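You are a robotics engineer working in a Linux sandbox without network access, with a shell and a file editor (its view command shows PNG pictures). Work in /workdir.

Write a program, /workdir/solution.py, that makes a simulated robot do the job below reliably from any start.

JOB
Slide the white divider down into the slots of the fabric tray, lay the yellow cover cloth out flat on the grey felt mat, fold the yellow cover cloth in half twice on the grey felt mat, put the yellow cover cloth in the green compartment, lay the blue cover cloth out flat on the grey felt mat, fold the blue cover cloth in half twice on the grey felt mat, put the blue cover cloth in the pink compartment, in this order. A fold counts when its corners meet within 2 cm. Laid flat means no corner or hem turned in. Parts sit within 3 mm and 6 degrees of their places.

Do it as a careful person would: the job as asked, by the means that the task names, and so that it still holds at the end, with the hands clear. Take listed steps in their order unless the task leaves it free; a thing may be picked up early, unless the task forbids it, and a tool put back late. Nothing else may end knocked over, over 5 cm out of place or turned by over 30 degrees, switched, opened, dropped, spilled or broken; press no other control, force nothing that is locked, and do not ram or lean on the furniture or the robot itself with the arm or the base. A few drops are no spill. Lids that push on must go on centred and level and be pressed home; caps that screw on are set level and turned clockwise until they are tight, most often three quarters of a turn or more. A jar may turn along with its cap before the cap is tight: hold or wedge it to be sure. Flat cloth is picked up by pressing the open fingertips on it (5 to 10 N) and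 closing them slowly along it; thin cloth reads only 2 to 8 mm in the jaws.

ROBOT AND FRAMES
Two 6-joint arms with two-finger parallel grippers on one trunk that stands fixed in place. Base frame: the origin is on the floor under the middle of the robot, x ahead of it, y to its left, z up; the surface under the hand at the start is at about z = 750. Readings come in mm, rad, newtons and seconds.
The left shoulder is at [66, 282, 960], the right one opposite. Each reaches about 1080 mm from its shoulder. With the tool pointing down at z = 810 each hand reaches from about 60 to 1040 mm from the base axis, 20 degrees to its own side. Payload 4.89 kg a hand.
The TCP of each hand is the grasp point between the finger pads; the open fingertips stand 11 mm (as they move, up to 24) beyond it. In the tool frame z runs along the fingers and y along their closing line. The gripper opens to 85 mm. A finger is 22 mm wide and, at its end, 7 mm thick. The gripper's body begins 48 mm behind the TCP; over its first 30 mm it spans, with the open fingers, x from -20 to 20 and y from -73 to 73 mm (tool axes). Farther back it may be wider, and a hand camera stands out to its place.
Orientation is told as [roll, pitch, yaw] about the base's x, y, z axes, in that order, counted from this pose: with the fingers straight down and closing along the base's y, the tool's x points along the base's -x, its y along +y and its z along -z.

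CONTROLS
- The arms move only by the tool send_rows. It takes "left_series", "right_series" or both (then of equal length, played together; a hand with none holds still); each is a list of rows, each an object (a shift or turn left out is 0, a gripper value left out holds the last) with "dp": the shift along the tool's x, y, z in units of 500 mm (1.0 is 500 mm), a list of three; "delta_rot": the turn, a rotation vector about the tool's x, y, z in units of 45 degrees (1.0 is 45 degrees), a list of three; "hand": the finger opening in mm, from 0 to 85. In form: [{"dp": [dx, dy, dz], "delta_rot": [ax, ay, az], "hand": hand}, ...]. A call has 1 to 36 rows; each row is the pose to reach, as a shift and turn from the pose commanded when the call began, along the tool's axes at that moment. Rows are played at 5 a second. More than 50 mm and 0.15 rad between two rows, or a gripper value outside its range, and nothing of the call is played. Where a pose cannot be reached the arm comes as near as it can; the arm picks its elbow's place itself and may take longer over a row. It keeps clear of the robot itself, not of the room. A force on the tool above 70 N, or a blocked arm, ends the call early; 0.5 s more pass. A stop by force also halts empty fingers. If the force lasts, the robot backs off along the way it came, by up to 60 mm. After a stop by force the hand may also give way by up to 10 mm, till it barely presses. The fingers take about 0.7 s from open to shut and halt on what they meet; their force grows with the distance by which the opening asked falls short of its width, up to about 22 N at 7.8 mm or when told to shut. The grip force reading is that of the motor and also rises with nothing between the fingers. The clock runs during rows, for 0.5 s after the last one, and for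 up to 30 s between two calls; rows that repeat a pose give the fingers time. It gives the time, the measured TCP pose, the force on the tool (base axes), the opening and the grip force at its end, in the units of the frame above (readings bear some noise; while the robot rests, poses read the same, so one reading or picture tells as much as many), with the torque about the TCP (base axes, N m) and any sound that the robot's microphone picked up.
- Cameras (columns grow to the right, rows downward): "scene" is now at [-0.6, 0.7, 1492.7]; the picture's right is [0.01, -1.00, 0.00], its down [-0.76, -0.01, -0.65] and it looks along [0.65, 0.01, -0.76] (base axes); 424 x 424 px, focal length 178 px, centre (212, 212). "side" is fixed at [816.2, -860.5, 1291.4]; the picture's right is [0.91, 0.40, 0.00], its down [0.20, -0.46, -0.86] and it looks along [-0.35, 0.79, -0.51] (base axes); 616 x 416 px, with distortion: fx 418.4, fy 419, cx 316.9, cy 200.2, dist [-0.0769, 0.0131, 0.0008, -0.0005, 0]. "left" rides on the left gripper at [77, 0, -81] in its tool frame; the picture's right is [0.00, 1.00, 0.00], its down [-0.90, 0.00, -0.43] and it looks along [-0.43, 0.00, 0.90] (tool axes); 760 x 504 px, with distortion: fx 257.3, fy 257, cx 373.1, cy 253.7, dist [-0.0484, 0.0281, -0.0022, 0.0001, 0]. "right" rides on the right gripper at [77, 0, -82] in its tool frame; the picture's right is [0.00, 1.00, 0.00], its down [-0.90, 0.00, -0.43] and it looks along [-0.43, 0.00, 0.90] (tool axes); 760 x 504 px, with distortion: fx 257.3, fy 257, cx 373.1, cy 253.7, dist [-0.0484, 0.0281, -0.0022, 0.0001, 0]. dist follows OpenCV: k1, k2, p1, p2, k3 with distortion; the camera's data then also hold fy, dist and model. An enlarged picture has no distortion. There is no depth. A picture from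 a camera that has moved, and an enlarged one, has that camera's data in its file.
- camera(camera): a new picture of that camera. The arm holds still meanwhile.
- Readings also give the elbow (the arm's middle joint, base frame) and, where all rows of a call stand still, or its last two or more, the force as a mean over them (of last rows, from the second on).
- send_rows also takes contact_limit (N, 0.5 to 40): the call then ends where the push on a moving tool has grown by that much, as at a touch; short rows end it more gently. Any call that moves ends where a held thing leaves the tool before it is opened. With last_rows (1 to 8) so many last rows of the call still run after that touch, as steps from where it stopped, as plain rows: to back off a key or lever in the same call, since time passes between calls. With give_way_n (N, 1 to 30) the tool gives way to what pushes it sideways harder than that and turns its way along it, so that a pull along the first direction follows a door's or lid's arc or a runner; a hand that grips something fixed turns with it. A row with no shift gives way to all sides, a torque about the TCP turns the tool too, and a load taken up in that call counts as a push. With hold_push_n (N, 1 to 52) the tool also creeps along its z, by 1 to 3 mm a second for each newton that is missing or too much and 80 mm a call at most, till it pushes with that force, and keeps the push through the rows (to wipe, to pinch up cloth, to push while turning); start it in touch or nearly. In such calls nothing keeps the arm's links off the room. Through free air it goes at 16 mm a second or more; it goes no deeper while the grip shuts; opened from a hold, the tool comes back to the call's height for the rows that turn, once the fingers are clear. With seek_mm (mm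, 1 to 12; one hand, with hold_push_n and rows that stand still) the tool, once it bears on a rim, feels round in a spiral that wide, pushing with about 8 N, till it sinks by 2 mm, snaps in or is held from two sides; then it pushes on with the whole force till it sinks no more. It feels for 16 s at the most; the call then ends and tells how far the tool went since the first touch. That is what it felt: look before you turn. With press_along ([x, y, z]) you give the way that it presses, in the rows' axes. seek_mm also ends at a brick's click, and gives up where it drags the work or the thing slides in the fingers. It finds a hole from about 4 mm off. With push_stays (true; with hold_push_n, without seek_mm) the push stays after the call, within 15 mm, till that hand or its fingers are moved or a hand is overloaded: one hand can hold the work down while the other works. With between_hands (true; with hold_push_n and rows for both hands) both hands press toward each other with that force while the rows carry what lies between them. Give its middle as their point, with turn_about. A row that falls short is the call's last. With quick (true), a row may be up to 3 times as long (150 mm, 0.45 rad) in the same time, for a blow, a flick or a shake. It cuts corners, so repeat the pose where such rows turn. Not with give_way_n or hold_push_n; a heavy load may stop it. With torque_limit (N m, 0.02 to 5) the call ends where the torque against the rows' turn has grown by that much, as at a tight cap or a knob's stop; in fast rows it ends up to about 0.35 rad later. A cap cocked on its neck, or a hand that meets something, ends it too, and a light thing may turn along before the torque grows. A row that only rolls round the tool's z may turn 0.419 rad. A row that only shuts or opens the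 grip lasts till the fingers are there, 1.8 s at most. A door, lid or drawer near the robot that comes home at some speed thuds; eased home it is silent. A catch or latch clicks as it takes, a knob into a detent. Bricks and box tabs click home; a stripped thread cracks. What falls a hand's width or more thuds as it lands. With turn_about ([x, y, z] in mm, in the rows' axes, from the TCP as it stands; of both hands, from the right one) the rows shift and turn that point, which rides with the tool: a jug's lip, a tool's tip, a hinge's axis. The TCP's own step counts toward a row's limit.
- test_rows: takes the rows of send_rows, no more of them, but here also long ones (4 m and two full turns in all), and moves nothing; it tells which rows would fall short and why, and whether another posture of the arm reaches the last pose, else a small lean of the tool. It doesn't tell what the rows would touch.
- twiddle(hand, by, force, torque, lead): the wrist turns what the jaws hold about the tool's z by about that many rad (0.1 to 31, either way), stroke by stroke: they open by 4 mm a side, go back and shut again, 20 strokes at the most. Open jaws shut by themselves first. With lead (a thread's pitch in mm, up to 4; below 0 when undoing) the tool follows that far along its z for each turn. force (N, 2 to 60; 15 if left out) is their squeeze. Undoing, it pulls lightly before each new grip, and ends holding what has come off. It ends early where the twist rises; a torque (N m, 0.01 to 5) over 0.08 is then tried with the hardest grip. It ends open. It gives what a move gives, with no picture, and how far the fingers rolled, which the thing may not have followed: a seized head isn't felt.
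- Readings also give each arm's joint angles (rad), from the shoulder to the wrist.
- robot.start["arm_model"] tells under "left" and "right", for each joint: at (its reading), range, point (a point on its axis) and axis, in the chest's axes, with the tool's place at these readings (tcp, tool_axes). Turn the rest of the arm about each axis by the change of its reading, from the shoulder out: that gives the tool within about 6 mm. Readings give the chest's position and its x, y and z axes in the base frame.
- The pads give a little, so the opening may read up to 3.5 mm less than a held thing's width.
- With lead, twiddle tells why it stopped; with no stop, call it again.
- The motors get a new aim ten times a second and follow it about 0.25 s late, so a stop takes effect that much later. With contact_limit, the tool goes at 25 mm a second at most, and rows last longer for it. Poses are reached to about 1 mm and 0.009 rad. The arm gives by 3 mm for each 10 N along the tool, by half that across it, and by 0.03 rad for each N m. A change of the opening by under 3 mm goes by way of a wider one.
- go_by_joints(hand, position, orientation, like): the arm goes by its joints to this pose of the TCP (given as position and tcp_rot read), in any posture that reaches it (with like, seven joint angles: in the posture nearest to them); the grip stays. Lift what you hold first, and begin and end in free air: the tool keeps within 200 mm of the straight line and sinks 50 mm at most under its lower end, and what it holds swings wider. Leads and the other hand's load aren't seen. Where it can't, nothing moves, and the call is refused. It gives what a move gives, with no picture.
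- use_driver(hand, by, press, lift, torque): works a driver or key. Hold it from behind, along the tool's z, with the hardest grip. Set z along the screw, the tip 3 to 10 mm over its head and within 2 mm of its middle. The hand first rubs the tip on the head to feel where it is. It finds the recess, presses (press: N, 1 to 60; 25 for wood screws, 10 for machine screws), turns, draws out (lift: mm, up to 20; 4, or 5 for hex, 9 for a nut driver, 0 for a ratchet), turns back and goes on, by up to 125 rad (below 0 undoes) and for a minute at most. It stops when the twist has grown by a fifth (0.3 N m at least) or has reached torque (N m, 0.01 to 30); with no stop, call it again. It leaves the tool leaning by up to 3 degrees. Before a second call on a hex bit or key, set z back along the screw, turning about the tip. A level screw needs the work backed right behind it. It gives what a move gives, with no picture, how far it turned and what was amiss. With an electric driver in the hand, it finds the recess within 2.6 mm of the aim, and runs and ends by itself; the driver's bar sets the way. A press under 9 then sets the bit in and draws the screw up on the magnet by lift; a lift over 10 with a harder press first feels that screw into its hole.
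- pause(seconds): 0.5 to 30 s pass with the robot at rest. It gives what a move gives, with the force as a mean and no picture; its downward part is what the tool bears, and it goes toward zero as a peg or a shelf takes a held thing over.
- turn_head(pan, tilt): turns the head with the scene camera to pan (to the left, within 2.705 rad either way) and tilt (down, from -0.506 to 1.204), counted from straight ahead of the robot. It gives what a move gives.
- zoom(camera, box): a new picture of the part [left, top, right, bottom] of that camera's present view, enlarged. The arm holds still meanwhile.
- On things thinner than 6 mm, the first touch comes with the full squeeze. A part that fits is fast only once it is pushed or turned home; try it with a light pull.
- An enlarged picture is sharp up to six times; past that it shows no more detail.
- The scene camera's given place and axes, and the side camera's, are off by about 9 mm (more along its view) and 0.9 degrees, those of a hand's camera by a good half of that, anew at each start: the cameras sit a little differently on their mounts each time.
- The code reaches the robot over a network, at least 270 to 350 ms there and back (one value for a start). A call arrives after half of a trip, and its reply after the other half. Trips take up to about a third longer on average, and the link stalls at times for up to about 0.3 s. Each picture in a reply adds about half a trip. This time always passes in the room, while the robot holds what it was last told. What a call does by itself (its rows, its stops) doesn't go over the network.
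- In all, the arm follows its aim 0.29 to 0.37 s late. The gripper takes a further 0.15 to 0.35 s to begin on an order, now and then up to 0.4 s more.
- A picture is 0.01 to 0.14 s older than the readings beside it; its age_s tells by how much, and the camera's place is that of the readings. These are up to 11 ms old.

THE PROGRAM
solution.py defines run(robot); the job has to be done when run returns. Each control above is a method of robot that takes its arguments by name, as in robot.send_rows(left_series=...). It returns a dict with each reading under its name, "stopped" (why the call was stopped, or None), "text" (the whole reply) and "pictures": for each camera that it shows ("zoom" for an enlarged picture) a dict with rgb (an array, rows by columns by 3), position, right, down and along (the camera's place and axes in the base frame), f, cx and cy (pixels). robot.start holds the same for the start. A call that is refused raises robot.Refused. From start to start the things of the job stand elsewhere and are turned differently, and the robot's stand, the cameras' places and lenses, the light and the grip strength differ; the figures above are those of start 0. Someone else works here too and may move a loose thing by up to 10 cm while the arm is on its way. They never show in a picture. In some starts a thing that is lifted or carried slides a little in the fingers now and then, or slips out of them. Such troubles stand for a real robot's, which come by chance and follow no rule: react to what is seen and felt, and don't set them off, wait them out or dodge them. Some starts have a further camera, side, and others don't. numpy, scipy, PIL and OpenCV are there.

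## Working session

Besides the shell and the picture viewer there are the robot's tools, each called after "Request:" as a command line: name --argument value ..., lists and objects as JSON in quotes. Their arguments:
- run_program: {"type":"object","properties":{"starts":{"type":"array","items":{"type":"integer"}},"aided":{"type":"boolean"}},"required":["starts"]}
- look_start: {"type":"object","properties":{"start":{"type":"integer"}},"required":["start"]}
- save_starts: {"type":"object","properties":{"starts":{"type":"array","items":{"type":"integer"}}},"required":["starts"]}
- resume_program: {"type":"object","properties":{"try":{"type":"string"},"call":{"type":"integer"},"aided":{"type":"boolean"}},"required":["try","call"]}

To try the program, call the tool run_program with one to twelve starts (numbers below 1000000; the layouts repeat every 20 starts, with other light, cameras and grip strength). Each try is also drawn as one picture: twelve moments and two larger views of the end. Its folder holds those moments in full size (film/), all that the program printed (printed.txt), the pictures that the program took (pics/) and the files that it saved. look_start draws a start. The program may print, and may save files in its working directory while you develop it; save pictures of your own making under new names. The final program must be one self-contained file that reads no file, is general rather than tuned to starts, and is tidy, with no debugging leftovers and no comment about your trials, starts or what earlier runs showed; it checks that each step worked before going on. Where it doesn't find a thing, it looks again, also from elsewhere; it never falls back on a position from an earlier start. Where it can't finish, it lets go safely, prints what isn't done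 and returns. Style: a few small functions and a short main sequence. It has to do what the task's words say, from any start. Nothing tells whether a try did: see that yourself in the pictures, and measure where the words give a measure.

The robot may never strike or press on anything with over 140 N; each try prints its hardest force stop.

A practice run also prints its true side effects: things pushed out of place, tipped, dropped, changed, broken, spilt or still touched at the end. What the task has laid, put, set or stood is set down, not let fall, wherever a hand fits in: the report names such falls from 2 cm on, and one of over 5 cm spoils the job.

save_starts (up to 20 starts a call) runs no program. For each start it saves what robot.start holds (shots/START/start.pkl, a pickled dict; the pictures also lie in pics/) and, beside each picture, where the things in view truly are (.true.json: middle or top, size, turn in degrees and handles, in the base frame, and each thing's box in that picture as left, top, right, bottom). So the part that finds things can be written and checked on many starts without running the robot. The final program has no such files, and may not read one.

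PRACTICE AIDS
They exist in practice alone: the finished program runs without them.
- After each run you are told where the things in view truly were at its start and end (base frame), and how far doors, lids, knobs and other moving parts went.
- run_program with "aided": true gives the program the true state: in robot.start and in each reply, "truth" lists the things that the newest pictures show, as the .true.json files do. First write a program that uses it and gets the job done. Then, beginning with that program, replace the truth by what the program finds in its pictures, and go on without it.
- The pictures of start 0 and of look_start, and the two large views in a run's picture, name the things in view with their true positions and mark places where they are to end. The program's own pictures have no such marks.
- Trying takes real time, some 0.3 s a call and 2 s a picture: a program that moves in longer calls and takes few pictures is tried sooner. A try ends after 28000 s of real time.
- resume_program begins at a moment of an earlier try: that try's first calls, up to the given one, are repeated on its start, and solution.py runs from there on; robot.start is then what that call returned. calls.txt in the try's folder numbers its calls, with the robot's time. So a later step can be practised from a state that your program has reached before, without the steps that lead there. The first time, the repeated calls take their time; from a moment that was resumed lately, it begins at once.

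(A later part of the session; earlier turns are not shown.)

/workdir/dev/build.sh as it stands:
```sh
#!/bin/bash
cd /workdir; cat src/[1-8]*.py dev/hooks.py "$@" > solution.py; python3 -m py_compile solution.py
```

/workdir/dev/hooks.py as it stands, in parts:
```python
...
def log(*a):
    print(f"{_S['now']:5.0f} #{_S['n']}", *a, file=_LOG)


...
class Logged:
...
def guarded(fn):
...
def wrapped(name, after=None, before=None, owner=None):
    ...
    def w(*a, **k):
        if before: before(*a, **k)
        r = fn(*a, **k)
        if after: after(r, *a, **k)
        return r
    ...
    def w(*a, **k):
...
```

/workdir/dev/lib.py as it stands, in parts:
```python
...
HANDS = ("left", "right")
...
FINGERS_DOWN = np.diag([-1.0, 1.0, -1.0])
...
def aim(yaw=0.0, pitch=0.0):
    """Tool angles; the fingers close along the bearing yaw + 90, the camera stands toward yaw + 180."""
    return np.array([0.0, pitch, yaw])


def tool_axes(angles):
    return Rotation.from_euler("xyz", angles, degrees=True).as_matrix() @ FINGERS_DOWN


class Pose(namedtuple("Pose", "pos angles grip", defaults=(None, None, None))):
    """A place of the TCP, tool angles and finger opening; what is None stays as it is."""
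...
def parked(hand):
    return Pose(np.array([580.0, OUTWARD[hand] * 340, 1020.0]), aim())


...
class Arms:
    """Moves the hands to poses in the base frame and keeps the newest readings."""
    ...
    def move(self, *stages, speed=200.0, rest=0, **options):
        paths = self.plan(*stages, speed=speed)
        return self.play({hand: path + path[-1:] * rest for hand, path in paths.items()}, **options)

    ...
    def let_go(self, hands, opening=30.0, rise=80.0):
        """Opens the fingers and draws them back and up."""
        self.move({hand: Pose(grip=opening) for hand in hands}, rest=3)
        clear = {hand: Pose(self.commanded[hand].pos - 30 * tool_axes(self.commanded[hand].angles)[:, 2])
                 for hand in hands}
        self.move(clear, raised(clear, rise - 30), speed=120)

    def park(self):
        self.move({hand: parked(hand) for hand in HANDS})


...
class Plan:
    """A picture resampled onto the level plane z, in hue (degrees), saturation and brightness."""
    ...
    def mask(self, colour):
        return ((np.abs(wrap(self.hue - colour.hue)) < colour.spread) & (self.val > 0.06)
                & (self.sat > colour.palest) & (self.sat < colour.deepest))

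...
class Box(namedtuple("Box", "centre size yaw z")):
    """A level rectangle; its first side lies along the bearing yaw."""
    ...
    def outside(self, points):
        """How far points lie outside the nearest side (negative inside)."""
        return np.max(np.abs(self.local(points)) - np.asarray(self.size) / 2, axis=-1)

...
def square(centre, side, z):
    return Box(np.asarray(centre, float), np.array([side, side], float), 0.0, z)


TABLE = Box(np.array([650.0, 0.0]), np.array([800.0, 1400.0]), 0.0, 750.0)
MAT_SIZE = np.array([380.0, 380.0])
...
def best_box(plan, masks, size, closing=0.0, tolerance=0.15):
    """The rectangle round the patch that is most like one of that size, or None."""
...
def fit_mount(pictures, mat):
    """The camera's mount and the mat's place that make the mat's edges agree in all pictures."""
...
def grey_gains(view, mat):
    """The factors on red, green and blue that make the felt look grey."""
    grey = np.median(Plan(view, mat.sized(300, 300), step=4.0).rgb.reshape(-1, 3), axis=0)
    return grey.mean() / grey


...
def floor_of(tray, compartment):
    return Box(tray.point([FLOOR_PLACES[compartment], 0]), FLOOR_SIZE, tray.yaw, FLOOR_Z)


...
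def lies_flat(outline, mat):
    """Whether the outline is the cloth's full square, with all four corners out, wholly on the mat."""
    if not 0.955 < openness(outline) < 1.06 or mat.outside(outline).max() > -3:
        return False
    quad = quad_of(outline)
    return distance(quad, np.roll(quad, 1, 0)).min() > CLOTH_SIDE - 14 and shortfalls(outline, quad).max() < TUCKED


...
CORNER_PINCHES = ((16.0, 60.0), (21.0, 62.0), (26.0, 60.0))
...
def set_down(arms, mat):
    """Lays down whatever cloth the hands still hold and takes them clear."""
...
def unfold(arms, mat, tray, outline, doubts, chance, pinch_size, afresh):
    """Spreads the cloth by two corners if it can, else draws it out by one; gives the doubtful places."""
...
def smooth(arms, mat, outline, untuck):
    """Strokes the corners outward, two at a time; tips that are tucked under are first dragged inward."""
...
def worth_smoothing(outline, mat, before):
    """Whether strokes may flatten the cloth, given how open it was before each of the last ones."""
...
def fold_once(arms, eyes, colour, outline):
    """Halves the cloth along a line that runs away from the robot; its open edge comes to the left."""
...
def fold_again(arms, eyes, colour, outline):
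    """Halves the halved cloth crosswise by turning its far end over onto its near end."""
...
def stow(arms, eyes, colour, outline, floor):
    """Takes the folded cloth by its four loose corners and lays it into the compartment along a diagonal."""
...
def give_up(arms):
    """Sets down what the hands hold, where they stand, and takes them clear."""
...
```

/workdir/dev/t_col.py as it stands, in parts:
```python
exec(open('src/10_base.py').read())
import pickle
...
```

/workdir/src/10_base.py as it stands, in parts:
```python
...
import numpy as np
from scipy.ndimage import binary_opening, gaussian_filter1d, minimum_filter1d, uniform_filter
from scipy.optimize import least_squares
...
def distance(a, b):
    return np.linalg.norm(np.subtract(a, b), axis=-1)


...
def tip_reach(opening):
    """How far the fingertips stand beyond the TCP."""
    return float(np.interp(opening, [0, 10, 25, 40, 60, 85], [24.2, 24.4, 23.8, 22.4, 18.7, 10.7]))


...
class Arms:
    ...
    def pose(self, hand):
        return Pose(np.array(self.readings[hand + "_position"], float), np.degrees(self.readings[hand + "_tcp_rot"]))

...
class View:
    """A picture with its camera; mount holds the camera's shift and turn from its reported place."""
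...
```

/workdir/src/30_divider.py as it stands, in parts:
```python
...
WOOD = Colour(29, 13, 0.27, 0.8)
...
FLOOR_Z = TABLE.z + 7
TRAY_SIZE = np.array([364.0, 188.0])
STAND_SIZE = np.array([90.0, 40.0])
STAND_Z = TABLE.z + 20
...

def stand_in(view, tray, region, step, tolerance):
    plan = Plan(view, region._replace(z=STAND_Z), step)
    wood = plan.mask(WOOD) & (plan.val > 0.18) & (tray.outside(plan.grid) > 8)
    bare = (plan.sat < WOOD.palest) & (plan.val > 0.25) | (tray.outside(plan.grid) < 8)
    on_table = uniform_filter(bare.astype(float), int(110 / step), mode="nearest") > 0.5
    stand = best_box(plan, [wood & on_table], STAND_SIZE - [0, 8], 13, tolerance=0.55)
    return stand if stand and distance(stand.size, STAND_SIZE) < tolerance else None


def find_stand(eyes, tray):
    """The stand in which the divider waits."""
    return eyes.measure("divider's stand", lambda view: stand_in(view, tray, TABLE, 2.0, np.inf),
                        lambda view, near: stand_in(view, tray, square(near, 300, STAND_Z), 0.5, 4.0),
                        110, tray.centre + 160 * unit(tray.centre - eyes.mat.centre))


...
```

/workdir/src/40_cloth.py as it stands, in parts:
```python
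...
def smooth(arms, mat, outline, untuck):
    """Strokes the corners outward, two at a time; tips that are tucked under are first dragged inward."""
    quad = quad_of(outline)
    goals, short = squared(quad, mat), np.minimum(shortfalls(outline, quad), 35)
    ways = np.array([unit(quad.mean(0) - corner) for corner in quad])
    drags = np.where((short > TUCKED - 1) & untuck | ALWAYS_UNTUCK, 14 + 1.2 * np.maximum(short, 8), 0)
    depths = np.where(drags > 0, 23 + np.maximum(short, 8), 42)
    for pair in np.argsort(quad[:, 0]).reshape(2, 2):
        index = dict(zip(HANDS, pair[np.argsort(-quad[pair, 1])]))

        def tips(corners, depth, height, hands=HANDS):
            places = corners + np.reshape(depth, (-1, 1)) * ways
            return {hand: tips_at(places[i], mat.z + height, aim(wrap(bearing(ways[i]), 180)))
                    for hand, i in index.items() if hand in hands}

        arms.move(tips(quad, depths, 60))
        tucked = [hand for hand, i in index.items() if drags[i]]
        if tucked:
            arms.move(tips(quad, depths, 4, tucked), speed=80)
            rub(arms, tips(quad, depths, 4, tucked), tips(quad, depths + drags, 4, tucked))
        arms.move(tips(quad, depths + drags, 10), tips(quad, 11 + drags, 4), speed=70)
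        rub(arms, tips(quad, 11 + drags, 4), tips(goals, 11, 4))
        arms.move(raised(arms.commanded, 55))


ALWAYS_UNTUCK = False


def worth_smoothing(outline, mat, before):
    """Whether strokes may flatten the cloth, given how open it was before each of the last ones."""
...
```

View /workdir/dev/m.png

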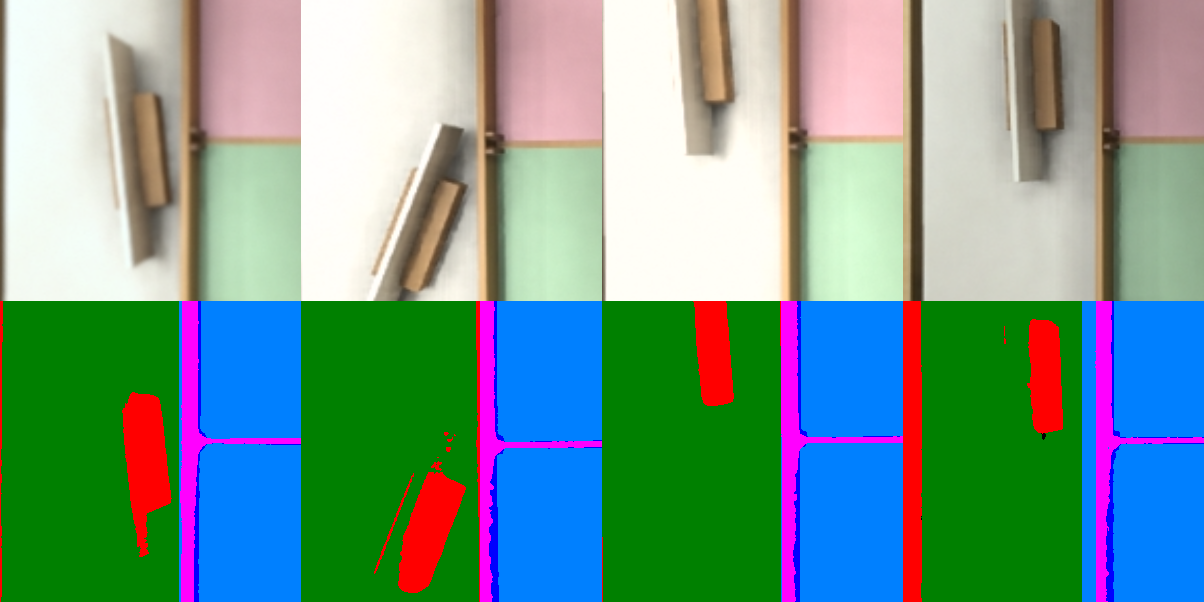

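```bash
cd /workdir && python3 - <<'EOF'
p='src/30_divider.py'; s=open(p).read()
i=s.index('def stand_in('); j=s.index('def find_stand(')
s=s[:i]+'''def stand_in(view, tray, region, step, tolerance):
    """The patch of wood, with bare table or the tray all round it, that is most like the stand."""
    plan = Plan(view, region._replace(z=STAND_Z), step)
    at_tray = tray.outside(plan.grid) < 10
    bare = binary_opening((plan.sat < WOOD.palest) & (plan.val > 0.2), iterations=2)
    wood = plan.mask(WOOD) & (plan.val > 0.18) & ~at_tray & binary_fill_holes(bare | at_tray)
    stand = best_box(plan, [wood], STAND_SIZE - [0, 8], 13, tolerance=0.7)
    return stand if stand and distance(stand.size, STAND_SIZE) < tolerance else None


'''+s[j:]
open(p,'w').write(s)
p='src/10_base.py'; s=open(p).read()
s=s.replace('import binary_opening, gaussian_filter1d, minimum_filter1d, uniform_filter','import binary_fill_holes, binary_opening, gaussian_filter1d, minimum_filter1d')
open(p,'w').write(s)
EOF
cat src/*.py > dev/lib.py
cat > dev/st.py <<'EOF'
import sys, glob, json; sys.path.insert(0,'dev')
from lib import *
from PIL import Image
tray=Box(np.array([633.,-315]),TRAY_SIZE,0.,FLOOR_Z); mat0=Box(np.array([625.,-15]),MAT_SIZE,0.,753)
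def load(f):
    d=json.load(open(f[:-4]+'.json')); d['rgb']=np.array(Image.open(f).convert('RGB')); return d
for d in sorted(glob.glob('runs/092_start*')):
    cal=[load(f) for f in sorted(glob.glob(d+'/pics/0*_right.png'))[1:6]]
    mount,mat=fit_mount(cal,mat0)
    g=grey_gains(View(cal[-1],mount),mat)
    for f in sorted(glob.glob(d+'/pics/0[3-4]?_right.png')+glob.glob(d+'/pics/0[3-4]?_left.png')):
        p=load(f)
        if p['position'][2]<1140: continue
        s=stand_in(View(p,mount,g),tray,TABLE,2.0,np.inf)
        print(f[9:], np.round(p['position'][:2]), s and (np.round(s.centre),np.round(s.size)))
    for f in sorted(glob.glob(d+'/pics/03[3-7]_zoom.png')):
        p=load(f); v=View(p,mount,g)
        s=stand_in(v,tray,square(p['position'][:2],300,STAND_Z),0.5,40)
        print('      fine', s and (np.round(s.centre,1),np.round(s.size,1)))
EOF
python3 dev/st.py
```

```text
start12/pics/033_right.png [ 650. -301.] (array([ 690., -475.]), array([90., 24.]))
      fine (array([ 694.5, -488.5]), array([89.2, 39.6]))
start13/pics/033_right.png [ 650. -301.] (array([ 580., -455.]), array([89., 23.]))
      fine (array([ 580.3, -468.7]), array([88.5, 39.7]))
start14/pics/033_right.png [ 650. -300.] (array([ 655., -441.]), array([119.,  30.]))
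start14/pics/038_right.png [ 648. -300.] (array([ 659., -441.]), array([126.,  30.]))
start14/pics/040_left.png [650. 301.] None
start14/pics/043_right.png [650.   1.] None
start14/pics/048_right.png [ 649. -299.] (array([ 659., -441.]), array([124.,  30.]))
      fine None
start15/pics/033_right.png [ 651. -298.] (array([ 595., -494.]), array([88., 38.]))
      fine (array([ 591.8, -501.9]), array([88.7, 39.7]))
start16/pics/033_right.png [ 648. -298.] (array([ 559., -468.]), array([90., 24.]))
      fine (array([ 558.2, -482.5]), array([88. , 39.6]))
start17/pics/033_right.png [ 652. -299.] (array([ 699., -460.]), array([92., 42.]))
      fine (array([ 699.6, -464.6]), array([88.7, 39.5]))
start18/pics/033_right.png [ 650. -299.] (array([ 580., -475.]), array([90., 34.]))
      fine (array([ 577.6, -484.3]), array([88.7, 39.8]))
start19/pics/033_right.png [ 651. -299.] (array([ 629., -485.]), array([91., 33.]))
      fine (array([ 626.5, -495.8]), array([88.4, 39.6]))
start20/pics/032_right.png [ 650. -300.] (array([ 593., -456.]), array([91., 23.]))
      fine (array([ 594. , -469.3]), array([88.9, 39.8]))
start21/pics/032_right.png [ 651. -300.] (array([ 690., -480.]), array([91., 26.]))
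      fine (array([ 688.4, -492.1]), array([88.9, 39.8]))
start22/pics/033_right.png [ 650. -299.] (array([ 617., -467.]), array([91., 36.]))
      fine (array([ 615.1, -475.3]), array([88.9, 39.7]))
start23/pics/032_right.png [ 647. -302.] (array([ 708., -476.]), array([89., 35.]))
      fine (array([ 710.2, -484.3]), array([88.4, 39.8]))
```

```bash
cd /workdir && cat > dev/mock.py <<'EOF'
import sys, glob, pickle; sys.path.insert(0,'dev')
import lib
from lib import *
class Robot:
    class Refused(Exception): pass
    def __init__(s):
        s.p={h:parked(h).pos.copy() for h in HANDS}; s.R={h:tool_axes(aim()) for h in HANDS}; s.w={h:85. for h in HANDS}; s.t=0; s.start=s.read()
    def read(s):
        d=dict(stopped=None,text='',time=s.t)
        for h in HANDS:
            d[h+'_position']=s.p[h].tolist(); d[h+'_tcp_rot']=Rotation.from_matrix(s.R[h]@FINGERS_DOWN).as_euler('xyz').tolist(); d[h+'_grip_width']=max(s.w[h],2.5); d[h+'_grasp_force']=0
        return d
    def send_rows(s,**k):
        for h in HANDS:
            rows=k.get(h+'_series')
            if not rows: continue
            assert 1<=len(rows)<=36
            lp,lr=np.zeros(3),Rotation.identity()
            for r in rows:
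                dp=500*np.array(r['dp']); dr=Rotation.from_rotvec(np.pi/4*np.array(r['delta_rot']))
                a,b=np.linalg.norm(dp-lp),(lr.inv()*dr).magnitude()
                assert a<=50 and b<=0.15,(a,b)
                lp,lr=dp,dr
                if 'hand' in r: assert 0<=r['hand']<=85; s.w[h]=r['hand']
            s.p[h]=s.p[h]+s.R[h]@lp; s.R[h]=s.R[h]@lr.as_matrix(); n=len(rows)
        s.t+=n/5+.9
        return s.read()
    def test_rows(s,**k): return dict(text='ok')
mat=Box(np.array([625.,-15]),MAT_SIZE,0.,753); tray=Box(np.array([633.,-315]),TRAY_SIZE,0.,FLOOR_Z)
class E: pass
eyes=E(); eyes.mat=mat
def rect(c,a,b):
    q=Box(np.array(c,float),np.array([a,b],float),2.,0).corners; q=np.vstack([q,q[:1]])
    return np.vstack([np.linspace(q[i],q[i+1],int(distance(q[i],q[i+1])),endpoint=False) for i in range(4)])
arms=Arms(Robot())
outs=[pickle.load(open(f,'rb')) for f in sorted(glob.glob('runs/059_start*/v*.pkl'))[:150]]
print(len(outs))
ch=np.random.default_rng(0)
for d in outs:
    o=d['o']; arms.park(); arms.let_go(HANDS)
    lies_flat(o,mat)
    if worth_smoothing(o,mat,[]): smooth(arms,mat,o,True)
    else: unfold(arms,mat,tray,o,[],ch,CORNER_PINCHES[0],False)
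seq=[rect([625,0],277,139),rect([560,0],140,141),rect([560,0],140,141),rect([723,-315],140,141)]
lib.find_cloth=lambda *a,**k: seq.pop(0)
L=[190,150,139]
lib.lower_lengths=lambda *a: dict.fromkeys(HANDS,L.pop(0))
t=arms.robot.t
o=fold_once(arms,eyes,'yellow',rect([625,-15],277,277)); print(arms.robot.t-t)
o=fold_again(arms,eyes,'yellow',o); print(arms.robot.t-t)
stow(arms,eyes,'yellow',o,floor_of(tray,'green')); print(arms.robot.t-t)
arms.move({h:Pose(grip=0) for h in HANDS}); set_down(arms,mat); give_up(arms)
print('ok')
EOF
python3 dev/mock.py
```

```text
133
25.80000000000109
74.90000000000236
107.10000000000309
ok
```

```bash
cd /workdir && python3 - <<'EOF'
p='src/40_cloth.py'; s=open(p).read()
s=s.replace(" & untuck | ALWAYS_UNTUCK,"," & untuck,").replace("ALWAYS_UNTUCK = False\n\n\n","")
open(p,'w').write(s)
p='dev/hooks.py'; s=open(p).read()
s+='''

def _followed(r, arms, rows, **k):
    if k.get("hold_push_n") == 8:
        log("PAT z", round(arms.pose("left").pos[2] - tip_reach(0) - 754, 1), arms.readings["left_contact_force"])


wrapped("follow", _followed, owner=Arms)
'''
open(p,'w').write(s)
EOF
cat > dev/all.py <<'EOF'

LIMIT = 1300
run = guarded(run)
EOF
dev/build.sh dev/all.py
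```

```text
(no output)
```

Request:
run_program --starts '[24,25,26,27,28,29,30,31,32,33,34,35]' --aided true

```text
start 24: the program ran to its end; ended at 1062 s after 402 calls; force stops 0; side effects: none; picture: runs/093_start24/film.png
truly, at the start (base frame, mm): white divider middle [536.0, -478.0, 779.0], turned -3.0 degrees; yellow cover cloth middle [556.0, 307.0, 767.0], its own corners [[517.0, 301.0, 752.0], [540.0, 397.0, 751.0], [505.0, 247.0, 774.0], [600.0, 181.0, 751.0]], 27% lying open; grey felt mat top [625.0, -15.0, 754.0], turned -90.0 degrees; green compartment top [723.0, -315.0, 757.0], turned -90.0 degrees; blue cover cloth middle [750.0, 308.0, 766.0], its own corners [[645.0, 335.0, 751.0], [712.0, 268.0, 751.0], [785.0, 182.0, 751.0], [804.0, 389.0, 751.0]], 35% lying open; pink compartment top [544.0, -315.0, 757.0], turned -90.0 degrees; fabric tray middle [633.0, -315.0, 770.0], turned -90.0 degrees; slotted stand middle [536.0, -478.0, 760.0], turned -93.0 degrees
truly, at the end (base frame, mm): white divider middle [633.0, -316.0, 780.0], turned -90.0 degrees; yellow cover cloth middle [729.0, -316.0, 768.0], its own corners [[669.0, -248.0, 767.0], [663.0, -261.0, 762.0], [666.0, -266.0, 775.0], [697.0, -246.0, 777.0]], 24% lying open; grey felt mat top [625.0, -15.0, 754.0], turned -90.0 degrees; green compartment top [722.0, -315.0, 757.0], turned -90.0 degrees; blue cover cloth middle [540.0, -314.0, 764.0], its own corners [[479.0, -249.0, 784.0], [467.0, -251.0, 774.0], [474.0, -258.0, 769.0], [477.0, -267.0, 758.0]], 26% lying open; pink compartment top [543.0, -315.0, 757.0], turned -90.0 degrees; fabric tray middle [633.0, -315.0, 770.0], turned -90.0 degrees; slotted stand middle [536.0, -478.0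, 760.0], turned -93.0 degrees
truly, parts that move: light switch rocker turns from -7 (shut) to 7 (open) degrees: 7 at the start, 7 to 7 on the way, 7 at the end

start 25: the program ran to its end; ended at 1336 s after 481 calls; force stops 0; side effects: none; picture: runs/093_start25/film.png
truly, at the start (base frame, mm): white divider middle [593.0, -465.0, 779.0], turned -12.0 degrees; yellow cover cloth middle [556.0, 307.0, 767.0], its own corners [[517.0, 301.0, 752.0], [540.0, 397.0, 751.0], [505.0, 247.0, 774.0], [600.0, 181.0, 751.0]], 27% lying open; grey felt mat top [625.0, -15.0, 754.0], turned -90.0 degrees; green compartment top [723.0, -315.0, 757.0], turned -90.0 degrees; blue cover cloth middle [750.0, 308.0, 766.0], its own corners [[645.0, 335.0, 751.0], [712.0, 268.0, 751.0], [785.0, 182.0, 751.0], [804.0, 389.0, 751.0]], 35% lying open; pink compartment top [544.0, -315.0, 757.0], turned -90.0 degrees; fabric tray middle [633.0, -315.0, 770.0], turned -90.0 degrees; light switch rocker middle [1036.0, 200.0, 1143.0], turned to 7.0 degrees (shut -7.0, open 7.0); slotted stand middle [593.0, -465.0, 760.0], turned -102.0 degrees
truly, at the end (base frame, mm): white divider middle [632.0, -316.0, 780.0], turned -90.0 degrees; yellow cover cloth middle [724.0, -317.0, 768.0], its own corners [[675.0, -272.0, 765.0], [639.0, -265.0, 772.0], [641.0, -261.0, 758.0], [665.0, -268.0, 780.0]], 25% lying open; grey felt mat top [625.0, -15.0, 754.0], turned -90.0 degrees; green compartment top [722.0, -315.0, 757.0], turned -90.0 degrees; blue cover cloth middle [566.0, 36.0, 757.0], its own corners [[440.0, 155.0, 755.0], [462.0, -86.0, 755.0], [703.0, -102.0, 755.0], [695.0, 173.0, 756.0]], 95% lying open; pink compartment top [543.0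, -315.0, 757.0], turned -90.0 degrees; fabric tray middle [633.0, -315.0, 770.0], turned -90.0 degrees; slotted stand middle [593.0, -465.0, 760.0], turned -102.0 degrees
truly, parts that move: light switch rocker turns from -7 (shut) to 7 (open) degrees: 7 at the start, 7 to 7 on the way, 7 at the end; door lever turns from 0 (shut) to 40 (open) degrees: -0 at the start, -0 to -0 on the way, -0 at the end
Stopped: dev time limit. Not done: blue cloth in the pink compartment.

start 26: the program ran to its end; ended at 1337 s after 510 calls; force stops 0; side effects: none; picture: runs/093_start26/film.png
truly, at the start (base frame, mm): white divider middle [673.0, -464.0, 779.0], turned 16.0 degrees; yellow cover cloth middle [556.0, 307.0, 767.0], its own corners [[517.0, 301.0, 752.0], [540.0, 397.0, 751.0], [505.0, 247.0, 774.0], [600.0, 181.0, 751.0]], 27% lying open; grey felt mat top [625.0, -15.0, 754.0], turned -90.0 degrees; green compartment top [723.0, -315.0, 757.0], turned -90.0 degrees; blue cover cloth middle [750.0, 308.0, 766.0], its own corners [[645.0, 335.0, 751.0], [712.0, 268.0, 751.0], [785.0, 182.0, 751.0], [804.0, 389.0, 751.0]], 35% lying open; pink compartment top [544.0, -315.0, 757.0], turned -90.0 degrees; fabric tray middle [633.0, -315.0, 770.0], turned -90.0 degrees; slotted stand middle [673.0, -464.0, 760.0], turned -74.0 degrees
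truly, at the end (base frame, mm): white divider middle [633.0, -314.0, 780.0], turned -90.0 degrees; yellow cover cloth middle [716.0, -310.0, 767.0], its own corners [[651.0, -247.0, 781.0], [681.0, -262.0, 769.0], [647.0, -248.0, 773.0], [656.0, -261.0, 768.0]], 24% lying open; grey felt mat top [625.0, -15.0, 754.0], turned -90.0 degrees; green compartment top [723.0, -314.0, 757.0], turned -90.0 degrees; blue cover cloth middle [611.0, -26.0, 767.0], its own corners [[648.0, -18.0, 755.0], [480.0, 91.0, 765.0], [549.0, -5.0, 771.0], [752.0, -148.0, 755.0]], 47% lying open; pink compartment top [544.0, -314.0, 757.0], turned -90.0 degrees; fabric tray middle [633.0, -314.0, 770.0], turned -90.0 degrees; slotted stand middle [673.0, -464.0, 760.0], turned -74.0 degrees
truly, parts that move: light switch rocker turns from -7 (shut) to 7 (open) degrees: 7 at the start, 7 to 7 on the way, 7 at the end; door lever turns from 0 (shut) to 40 (open) degrees: -0 at the start, -0 to -0 on the way, -0 at the end
Stopped: dev time limit. Not done: blue cloth in the pink compartment.

start 27: the program ran to its end; ended at 1333 s after 488 calls; force stops 0; side effects: none; picture: runs/093_start27/film.png
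truly, at the start (base frame, mm): white divider middle [620.0, -488.0, 779.0], turned 6.0 degrees; yellow cover cloth middle [556.0, 307.0, 767.0], its own corners [[517.0, 301.0, 752.0], [540.0, 397.0, 751.0], [505.0, 247.0, 774.0], [600.0, 181.0, 751.0]], 27% lying open; grey felt mat top [625.0, -15.0, 754.0], turned -90.0 degrees; green compartment top [723.0, -315.0, 757.0], turned -90.0 degrees; blue cover cloth middle [750.0, 308.0, 766.0], its own corners [[645.0, 335.0, 751.0], [712.0, 268.0, 751.0], [785.0, 182.0, 751.0], [804.0, 389.0, 751.0]], 35% lying open; pink compartment top [544.0, -315.0, 757.0], turned -90.0 degrees; fabric tray middle [633.0, -315.0, 770.0], turned -90.0 degrees
truly, at the end (base frame, mm): white divider middle [633.0, -314.0, 780.0], turned -90.0 degrees; yellow cover cloth middle [541.0, -17.0, 762.0], its own corners [[596.0, 114.0, 757.0], [604.0, -152.0, 768.0], [582.0, -147.0, 761.0], [528.0, 36.0, 757.0]], 46% lying open; grey felt mat top [625.0, -15.0, 754.0], turned -90.0 degrees; green compartment top [722.0, -315.0, 757.0], turned -90.0 degrees; blue cover cloth middle [750.0, 308.0, 766.0], its own corners [[645.0, 335.0, 751.0], [712.0, 268.0, 751.0], [785.0, 182.0, 751.0], [804.0, 389.0, 751.0]], 35% lying open; pink compartment top [543.0, -315.0, 757.0], turned -90.0 degrees; fabric tray middle [633.0, -315.0, 770.0], turned -90.0 degrees; slotted stand middle [620.0, -487.0, 760.0], turned -84.0 degrees
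truly, parts that move: light switch rocker turns from -7 (shut) to 7 (open) degrees: 7 at the start, 7 to 7 on the way, 7 at the end
Stopped: dev time limit. Not done: yellow cloth in the green compartment; blue cloth in the pink compartment.

start 28: the program ran to its end; ended at 81 s after 37 calls; force stops 0; side effects: none; picture: runs/093_start28/film.png
truly, at the start (base frame, mm): white divider middle [727.0, -492.0, 779.0], turned -39.0 degrees; yellow cover cloth middle [556.0, 307.0, 767.0], its own corners [[517.0, 301.0, 752.0], [540.0, 397.0, 751.0], [505.0, 247.0, 774.0], [600.0, 181.0, 751.0]], 27% lying open; grey felt mat top [625.0, -15.0, 754.0], turned -90.0 degrees; green compartment top [723.0, -315.0, 757.0], turned -90.0 degrees; blue cover cloth middle [750.0, 308.0, 766.0], its own corners [[645.0, 335.0, 751.0], [712.0, 268.0, 751.0], [785.0, 182.0, 751.0], [804.0, 389.0, 751.0]], 35% lying open; pink compartment top [544.0, -315.0, 757.0], turned -90.0 degrees; fabric tray middle [633.0, -315.0, 770.0], turned -90.0 degrees
truly, at the end (base frame, mm): white divider middle [620.0, -290.0, 779.0], turned -83.0 degrees; yellow cover cloth middle [556.0, 307.0, 767.0], its own corners [[517.0, 301.0, 752.0], [540.0, 397.0, 751.0], [505.0, 247.0, 774.0], [600.0, 181.0, 751.0]], 27% lying open; grey felt mat top [625.0, -15.0, 754.0], turned -90.0 degrees; green compartment top [723.0, -315.0, 757.0], turned -90.0 degrees; blue cover cloth middle [750.0, 308.0, 766.0], its own corners [[645.0, 335.0, 751.0], [712.0, 268.0, 751.0], [785.0, 182.0, 751.0], [804.0, 389.0, 751.0]], 35% lying open; pink compartment top [544.0, -315.0, 757.0], turned -90.0 degrees; fabric tray middle [633.0, -315.0, 770.0], turned -90.0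 degrees; slotted stand middle [727.0, -492.0, 760.0], turned -129.0 degrees
truly, parts that move: light switch rocker turns from -7 (shut) to 7 (open) degrees: 7 at the start, 7 to 7 on the way, 7 at the end
Stopped: a grip was lost. Not done: divider in the tray; yellow cloth in the green compartment; blue cloth in the pink compartment.

start 29: the program ran to its end; ended at 729 s after 281 calls; force stops 0; side effects: none; picture: runs/093_start29/film.png
truly, at the start (base frame, mm): white divider middle [547.0, -490.0, 779.0], turned 24.0 degrees; yellow cover cloth middle [556.0, 307.0, 767.0], its own corners [[517.0, 301.0, 752.0], [540.0, 397.0, 751.0], [505.0, 247.0, 774.0], [600.0, 181.0, 751.0]], 27% lying open; grey felt mat top [625.0, -15.0, 754.0], turned -90.0 degrees; green compartment top [723.0, -315.0, 757.0], turned -90.0 degrees; blue cover cloth middle [750.0, 308.0, 766.0], its own corners [[645.0, 335.0, 751.0], [712.0, 268.0, 751.0], [785.0, 182.0, 751.0], [804.0, 389.0, 751.0]], 35% lying open; pink compartment top [544.0, -315.0, 757.0], turned -90.0 degrees; fabric tray middle [633.0, -315.0, 770.0], turned -90.0 degrees; light switch rocker middle [1036.0, 200.0, 1143.0], turned to 7.0 degrees (shut -7.0, open 7.0); slotted stand middle [547.0, -490.0, 760.0], turned -66.0 degrees
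truly, at the end (base frame, mm): white divider middle [633.0, -314.0, 780.0], turned -90.0 degrees; yellow cover cloth middle [712.0, -311.0, 769.0], its own corners [[650.0, -255.0, 776.0], [649.0, -257.0, 782.0], [645.0, -245.0, 766.0], [640.0, -261.0, 758.0]], 23% lying open; grey felt mat top [625.0, -15.0, 754.0], turned -90.0 degrees; green compartment top [722.0, -315.0, 757.0], turned -90.0 degrees; blue cover cloth middle [550.0, -330.0, 774.0], its own corners [[481.0, -250.0, 774.0], [471.0, -260.0, 765.0], [481.0, -254.0, 770.0], [574.0, -323.0, 764.0]], 23% lying open; pink compartment top [543.0, -315.0, 757.0], turned -90.0 degrees; fabric tray middle [633.0, -315.0, 770.0], turned -90.0 degrees; slotted stand middle [546.0, -489.0, 760.0], turned -66.0 degrees
truly, parts that move: light switch rocker turns from -7 (shut) to 7 (open) degrees: 7 at the start, 7 to 7 on the way, 7 at the end; door lever turns from 0 (shut) to 40 (open) degrees: -0 at the start, -0 to -0 on the way, -0 at the end

start 30: the program ran to its end; ended at 79 s after 36 calls; force stops 0; side effects: none; picture: runs/093_start30/film.png
truly, at the start (base frame, mm): white divider middle [629.0, -497.0, 779.0], turned 21.0 degrees; yellow cover cloth middle [556.0, 307.0, 767.0], its own corners [[517.0, 301.0, 752.0], [540.0, 397.0, 751.0], [505.0, 247.0, 774.0], [600.0, 181.0, 751.0]], 27% lying open; grey felt mat top [625.0, -15.0, 754.0], turned -90.0 degrees; green compartment top [723.0, -315.0, 757.0], turned -90.0 degrees; blue cover cloth middle [750.0, 308.0, 766.0], its own corners [[645.0, 335.0, 751.0], [712.0, 268.0, 751.0], [785.0, 182.0, 751.0], [804.0, 389.0, 751.0]], 35% lying open; pink compartment top [544.0, -315.0, 757.0], turned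 -90.0 degrees; fabric tray middle [633.0, -315.0, 770.0], turned -90.0 degrees
truly, at the end (base frame, mm): white divider middle [658.0, -326.0, 759.0], turned -42.0 degrees; yellow cover cloth middle [556.0, 307.0, 767.0], its own corners [[517.0, 301.0, 752.0], [540.0, 397.0, 751.0], [505.0, 247.0, 774.0], [600.0, 181.0, 751.0]], 27% lying open; grey felt mat top [625.0, -15.0, 754.0], turned -90.0 degrees; green compartment top [722.0, -315.0, 757.0], turned -90.0 degrees; blue cover cloth middle [750.0, 308.0, 766.0], its own corners [[645.0, 335.0, 751.0], [712.0, 268.0, 751.0], [785.0, 182.0, 751.0], [804.0, 389.0, 751.0]], 35% lying open; pink compartment top [543.0, -315.0, 757.0], turned -90.0 degrees; fabric tray middle [633.0, -315.0, 770.0], turned -90.0 degrees; slotted stand middle [629.0, -497.0, 760.0], turned -69.0 degrees
truly, parts that move: light switch rocker turns from -7 (shut) to 7 (open) degrees: 7 at the start, 7 to 7 on the way, 7 at the end
Stopped: a grip was lost. Not done: divider in the tray; yellow cloth in the green compartment; blue cloth in the pink compartment.

start 31: the program ran to its end; ended at 1340 s after 500 calls; force stops 0; side effects: none; picture: runs/093_start31/film.png
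truly, at the start (base frame, mm): white divider middle [610.0, -517.0, 779.0], turned 8.0 degrees; yellow cover cloth middle [556.0, 307.0, 767.0], its own corners [[517.0, 301.0, 752.0], [540.0, 397.0, 751.0], [505.0, 247.0, 774.0], [600.0, 181.0, 751.0]], 27% lying open; grey felt mat top [625.0, -15.0, 754.0], turned -90.0 degrees; green compartment top [723.0, -315.0, 757.0], turned -90.0 degrees; blue cover cloth middle [750.0, 308.0, 766.0], its own corners [[645.0, 335.0, 751.0], [712.0, 268.0, 751.0], [785.0, 182.0, 751.0], [804.0, 389.0, 751.0]], 35% lying open; pink compartment top [544.0, -315.0, 757.0], turned -90.0 degrees; fabric tray middle [633.0, -315.0, 770.0], turned -90.0 degrees
truly, at the end (base frame, mm): white divider middle [634.0, -314.0, 780.0], turned -90.0 degrees; yellow cover cloth middle [636.0, 7.0, 755.0], its own corners [[782.0, 138.0, 758.0], [527.0, 132.0, 755.0], [489.0, -124.0, 755.0], [766.0, -139.0, 755.0]], 100% lying open; grey felt mat top [625.0, -15.0, 754.0], turned -90.0 degrees; green compartment top [723.0, -314.0, 757.0], turned -90.0 degrees; blue cover cloth middle [750.0, 308.0, 766.0], its own corners [[645.0, 335.0, 751.0], [712.0, 268.0, 751.0], [785.0, 182.0, 751.0], [804.0, 389.0, 751.0]], 35% lying open; pink compartment top [544.0, -315.0, 757.0], turned -90.0 degrees; fabric tray middle [634.0, -314.0, 770.0], turned -90.0 degrees; slotted stand middle [610.0, -517.0, 760.0], turned -82.0 degrees
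truly, parts that move: light switch rocker turns from -7 (shut) to 7 (open) degrees: 7 at the start, 7 to 7 on the way, 7 at the end
Stopped: dev time limit. Not done: yellow cloth in the green compartment; blue cloth in the pink compartment.

start 32: the program ran to its end; ended at 1325 s after 486 calls; force stops 0; side effects: none; picture: runs/093_start32/film.png
truly, at the start (base frame, mm): white divider middle [695.0, -488.0, 779.0], turned 18.0 degrees; yellow cover cloth middle [556.0, 307.0, 767.0], its own corners [[517.0, 301.0, 752.0], [539.0, 397.0, 751.0], [505.0, 247.0, 774.0], [600.0, 182.0, 751.0]], 27% lying open; grey felt mat top [625.0, -15.0, 754.0], turned -90.0 degrees; green compartment top [723.0, -315.0, 757.0], turned -90.0 degrees; blue cover cloth middle [750.0, 308.0, 766.0], its own corners [[645.0, 336.0, 751.0], [712.0, 268.0, 751.0], [785.0, 183.0, 751.0], [804.0, 389.0, 751.0]], 35% lying open; pink compartment top [544.0, -315.0, 757.0], turned -90.0 degrees; fabric tray middle [633.0, -315.0, 770.0], turned -90.0 degrees; slotted stand middle [695.0, -488.0, 760.0], turned -72.0 degrees
truly, at the end (base frame, mm): white divider middle [633.0, -315.0, 780.0], turned -90.0 degrees; yellow cover cloth middle [635.0, -15.0, 756.0], its own corners [[511.0, -161.0, 765.0], [775.0, -138.0, 769.0], [760.0, 133.0, 761.0], [498.0, 98.0, 758.0]], 98% lying open; grey felt mat top [625.0, -15.0, 754.0], turned -90.0 degrees; green compartment top [723.0, -315.0, 757.0], turned -90.0 degrees; blue cover cloth middle [750.0, 308.0, 766.0], its own corners [[645.0, 336.0, 751.0], [712.0, 268.0, 751.0], [785.0, 183.0, 751.0], [804.0, 389.0, 751.0]], 35% lying open; pink compartment top [544.0, -315.0, 757.0], turned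 -90.0 degrees; fabric tray middle [633.0, -315.0, 770.0], turned -90.0 degrees; slotted stand middle [695.0, -488.0, 760.0], turned -71.0 degrees
truly, parts that move: light switch rocker turns from -7 (shut) to 7 (open) degrees: 7 at the start, 7 to 7 on the way, 7 at the end
Stopped: dev time limit. Not done: yellow cloth in the green compartment; blue cloth in the pink compartment.

start 33: the program ran to its end; ended at 209 s after 120 calls; force stops 0; side effects: none; picture: runs/093_start33/film.png
truly, at the start (base frame, mm): white divider middle [580.0, -469.0, 779.0], turned 2.0 degrees; yellow cover cloth middle [556.0, 307.0, 767.0], its own corners [[517.0, 301.0, 752.0], [540.0, 397.0, 751.0], [505.0, 247.0, 774.0], [600.0, 181.0, 751.0]], 27% lying open; grey felt mat top [625.0, -15.0, 754.0], turned -90.0 degrees; green compartment top [723.0, -315.0, 757.0], turned -90.0 degrees; blue cover cloth middle [750.0, 308.0, 766.0], its own corners [[645.0, 335.0, 751.0], [712.0, 268.0, 751.0], [785.0, 182.0, 751.0], [804.0, 389.0, 751.0]], 35% lying open; pink compartment top [544.0, -315.0, 757.0], turned -90.0 degrees; fabric tray middle [633.0, -315.0, 770.0], turned -90.0 degrees; slotted stand middle [580.0, -469.0, 760.0], turned -88.0 degrees; light switch rocker middle [1036.0, 200.0, 1143.0], turned to 7.0 degrees (shut -7.0, open 7.0)
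truly, at the end (base frame, mm): white divider middle [636.0, -313.0, 797.0], turned -90.0 degrees; yellow cover cloth middle [556.0, 307.0, 767.0], its own corners [[517.0, 301.0, 752.0], [540.0, 397.0, 751.0], [505.0, 247.0, 774.0], [600.0, 181.0, 751.0]], 27% lying open; grey felt mat top [625.0, -15.0, 754.0], turned -90.0 degrees; green compartment top [722.0, -322.0, 757.0], turned -91.0 degrees; blue cover cloth middle [750.0, 308.0, 766.0], its own corners [[645.0, 335.0, 751.0], [712.0, 268.0, 751.0], [785.0, 182.0, 751.0], [804.0, 389.0, 751.0]], 35% lying open; pink compartment top [543.0, -320.0, 757.0], turned -91.0 degrees; fabric tray middle [633.0, -321.0, 770.0], turned -91.0 degrees; slotted stand middle [580.0, -469.0, 760.0], turned -88.0 degrees
truly, parts that move: light switch rocker turns from -7 (shut) to 7 (open) degrees: 7 at the start, 7 to 7 on the way, 7 at the end
Stopped: the divider did not go down into the slots. Not done: divider in the tray; yellow cloth in the green compartment; blue cloth in the pink compartment.

start 34: the program ran to its end; ended at 1339 s after 467 calls; force stops 0; side effects: none; picture: runs/093_start34/film.png
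truly, at the start (base frame, mm): white divider middle [642.0, -452.0, 779.0], turned 6.0 degrees; yellow cover cloth middle [556.0, 307.0, 767.0], its own corners [[517.0, 301.0, 752.0], [540.0, 397.0, 751.0], [505.0, 247.0, 774.0], [600.0, 181.0, 751.0]], 27% lying open; grey felt mat top [625.0, -15.0, 754.0], turned -90.0 degrees; green compartment top [723.0, -315.0, 757.0], turned -90.0 degrees; blue cover cloth middle [750.0, 308.0, 766.0], its own corners [[645.0, 335.0, 751.0], [712.0, 268.0, 751.0], [785.0, 182.0, 751.0], [804.0, 389.0, 751.0]], 35% lying open; pink compartment top [544.0, -315.0, 757.0], turned -90.0 degrees; fabric tray middle [633.0, -315.0, 770.0], turned -90.0 degrees; slotted stand middle [642.0, -452.0, 760.0], turned -84.0 degrees; light switch rocker middle [1036.0, 200.0, 1143.0], turned to 7.0 degrees (shut -7.0, open 7.0)
truly, at the end (base frame, mm): white divider middle [633.0, -315.0, 780.0], turned -90.0 degrees; yellow cover cloth middle [564.0, -2.0, 760.0], its own corners [[538.0, 105.0, 760.0], [489.0, -144.0, 766.0], [685.0, -86.0, 757.0], [619.0, 123.0, 755.0]], 68% lying open; grey felt mat top [625.0, -15.0, 754.0], turned -90.0 degrees; green compartment top [723.0, -315.0, 757.0], turned -90.0 degrees; blue cover cloth middle [750.0, 308.0, 766.0], its own corners [[645.0, 335.0, 751.0], [712.0, 268.0, 751.0], [785.0, 182.0, 751.0], [804.0, 389.0, 751.0]], 35% lying open; pink compartment top [544.0, -315.0, 757.0], turned -90.0 degrees; fabric tray middle [633.0, -315.0, 770.0], turned -90.0 degrees; slotted stand middle [642.0, -452.0, 760.0], turned -84.0 degrees
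truly, parts that move: light switch rocker turns from -7 (shut) to 7 (open) degrees: 7 at the start, 7 to 7 on the way, 7 at the end
Stopped: dev time limit. Not done: yellow cloth in the green compartment; blue cloth in the pink compartment.

start 35: the program ran to its end; ended at 1316 s after 475 calls; force stops 0; side effects: none; picture: runs/093_start35/film.png
truly, at the start (base frame, mm): white divider middle [591.0, -502.0, 779.0], turned -22.0 degrees; yellow cover cloth middle [556.0, 307.0, 767.0], its own corners [[517.0, 301.0, 752.0], [540.0, 397.0, 751.0], [505.0, 247.0, 774.0], [600.0, 181.0, 751.0]], 27% lying open; grey felt mat top [625.0, -15.0, 754.0], turned -90.0 degrees; green compartment top [723.0, -315.0, 757.0], turned -90.0 degrees; blue cover cloth middle [750.0, 308.0, 766.0], its own corners [[645.0, 335.0, 751.0], [712.0, 268.0, 751.0], [785.0, 182.0, 751.0], [804.0, 389.0, 751.0]], 35% lying open; pink compartment top [544.0, -315.0, 757.0], turned -90.0 degrees; fabric tray middle [633.0, -315.0, 770.0], turned -90.0 degrees; slotted stand middle [591.0, -502.0, 760.0], turned -112.0 degrees
truly, at the end (base frame, mm): white divider middle [634.0, -316.0, 780.0], turned -90.0 degrees; yellow cover cloth middle [723.0, -310.0, 769.0], its own corners [[660.0, -235.0, 772.0], [683.0, -262.0, 767.0], [675.0, -250.0, 772.0], [672.0, -236.0, 769.0]], 23% lying open; grey felt mat top [625.0, -15.0, 754.0], turned -90.0 degrees; green compartment top [723.0, -315.0, 757.0], turned -90.0 degrees; blue cover cloth middle [644.0, 43.0, 757.0], its own corners [[506.0, -71.0, 769.0], [765.0, -102.0, 755.0], [782.0, 153.0, 755.0], [539.0, 156.0, 758.0]], 94% lying open; pink compartment top [544.0, -315.0, 757.0],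 turned -90.0 degrees; fabric tray middle [634.0, -315.0, 770.0], turned -90.0 degrees; slotted stand middle [591.0, -502.0, 760.0], turned -112.0 degrees
truly, parts that move: light switch rocker turns from -7 (shut) to 7 (open) degrees: 7 at the start, 7 to 7 on the way, 7 at the end; door lever turns from 0 (shut) to 40 (open) degrees: -0 at the start, -0 to -0 on the way, -0 at the end
Stopped: dev time limit. Not done: blue cloth in the pink compartment.
```

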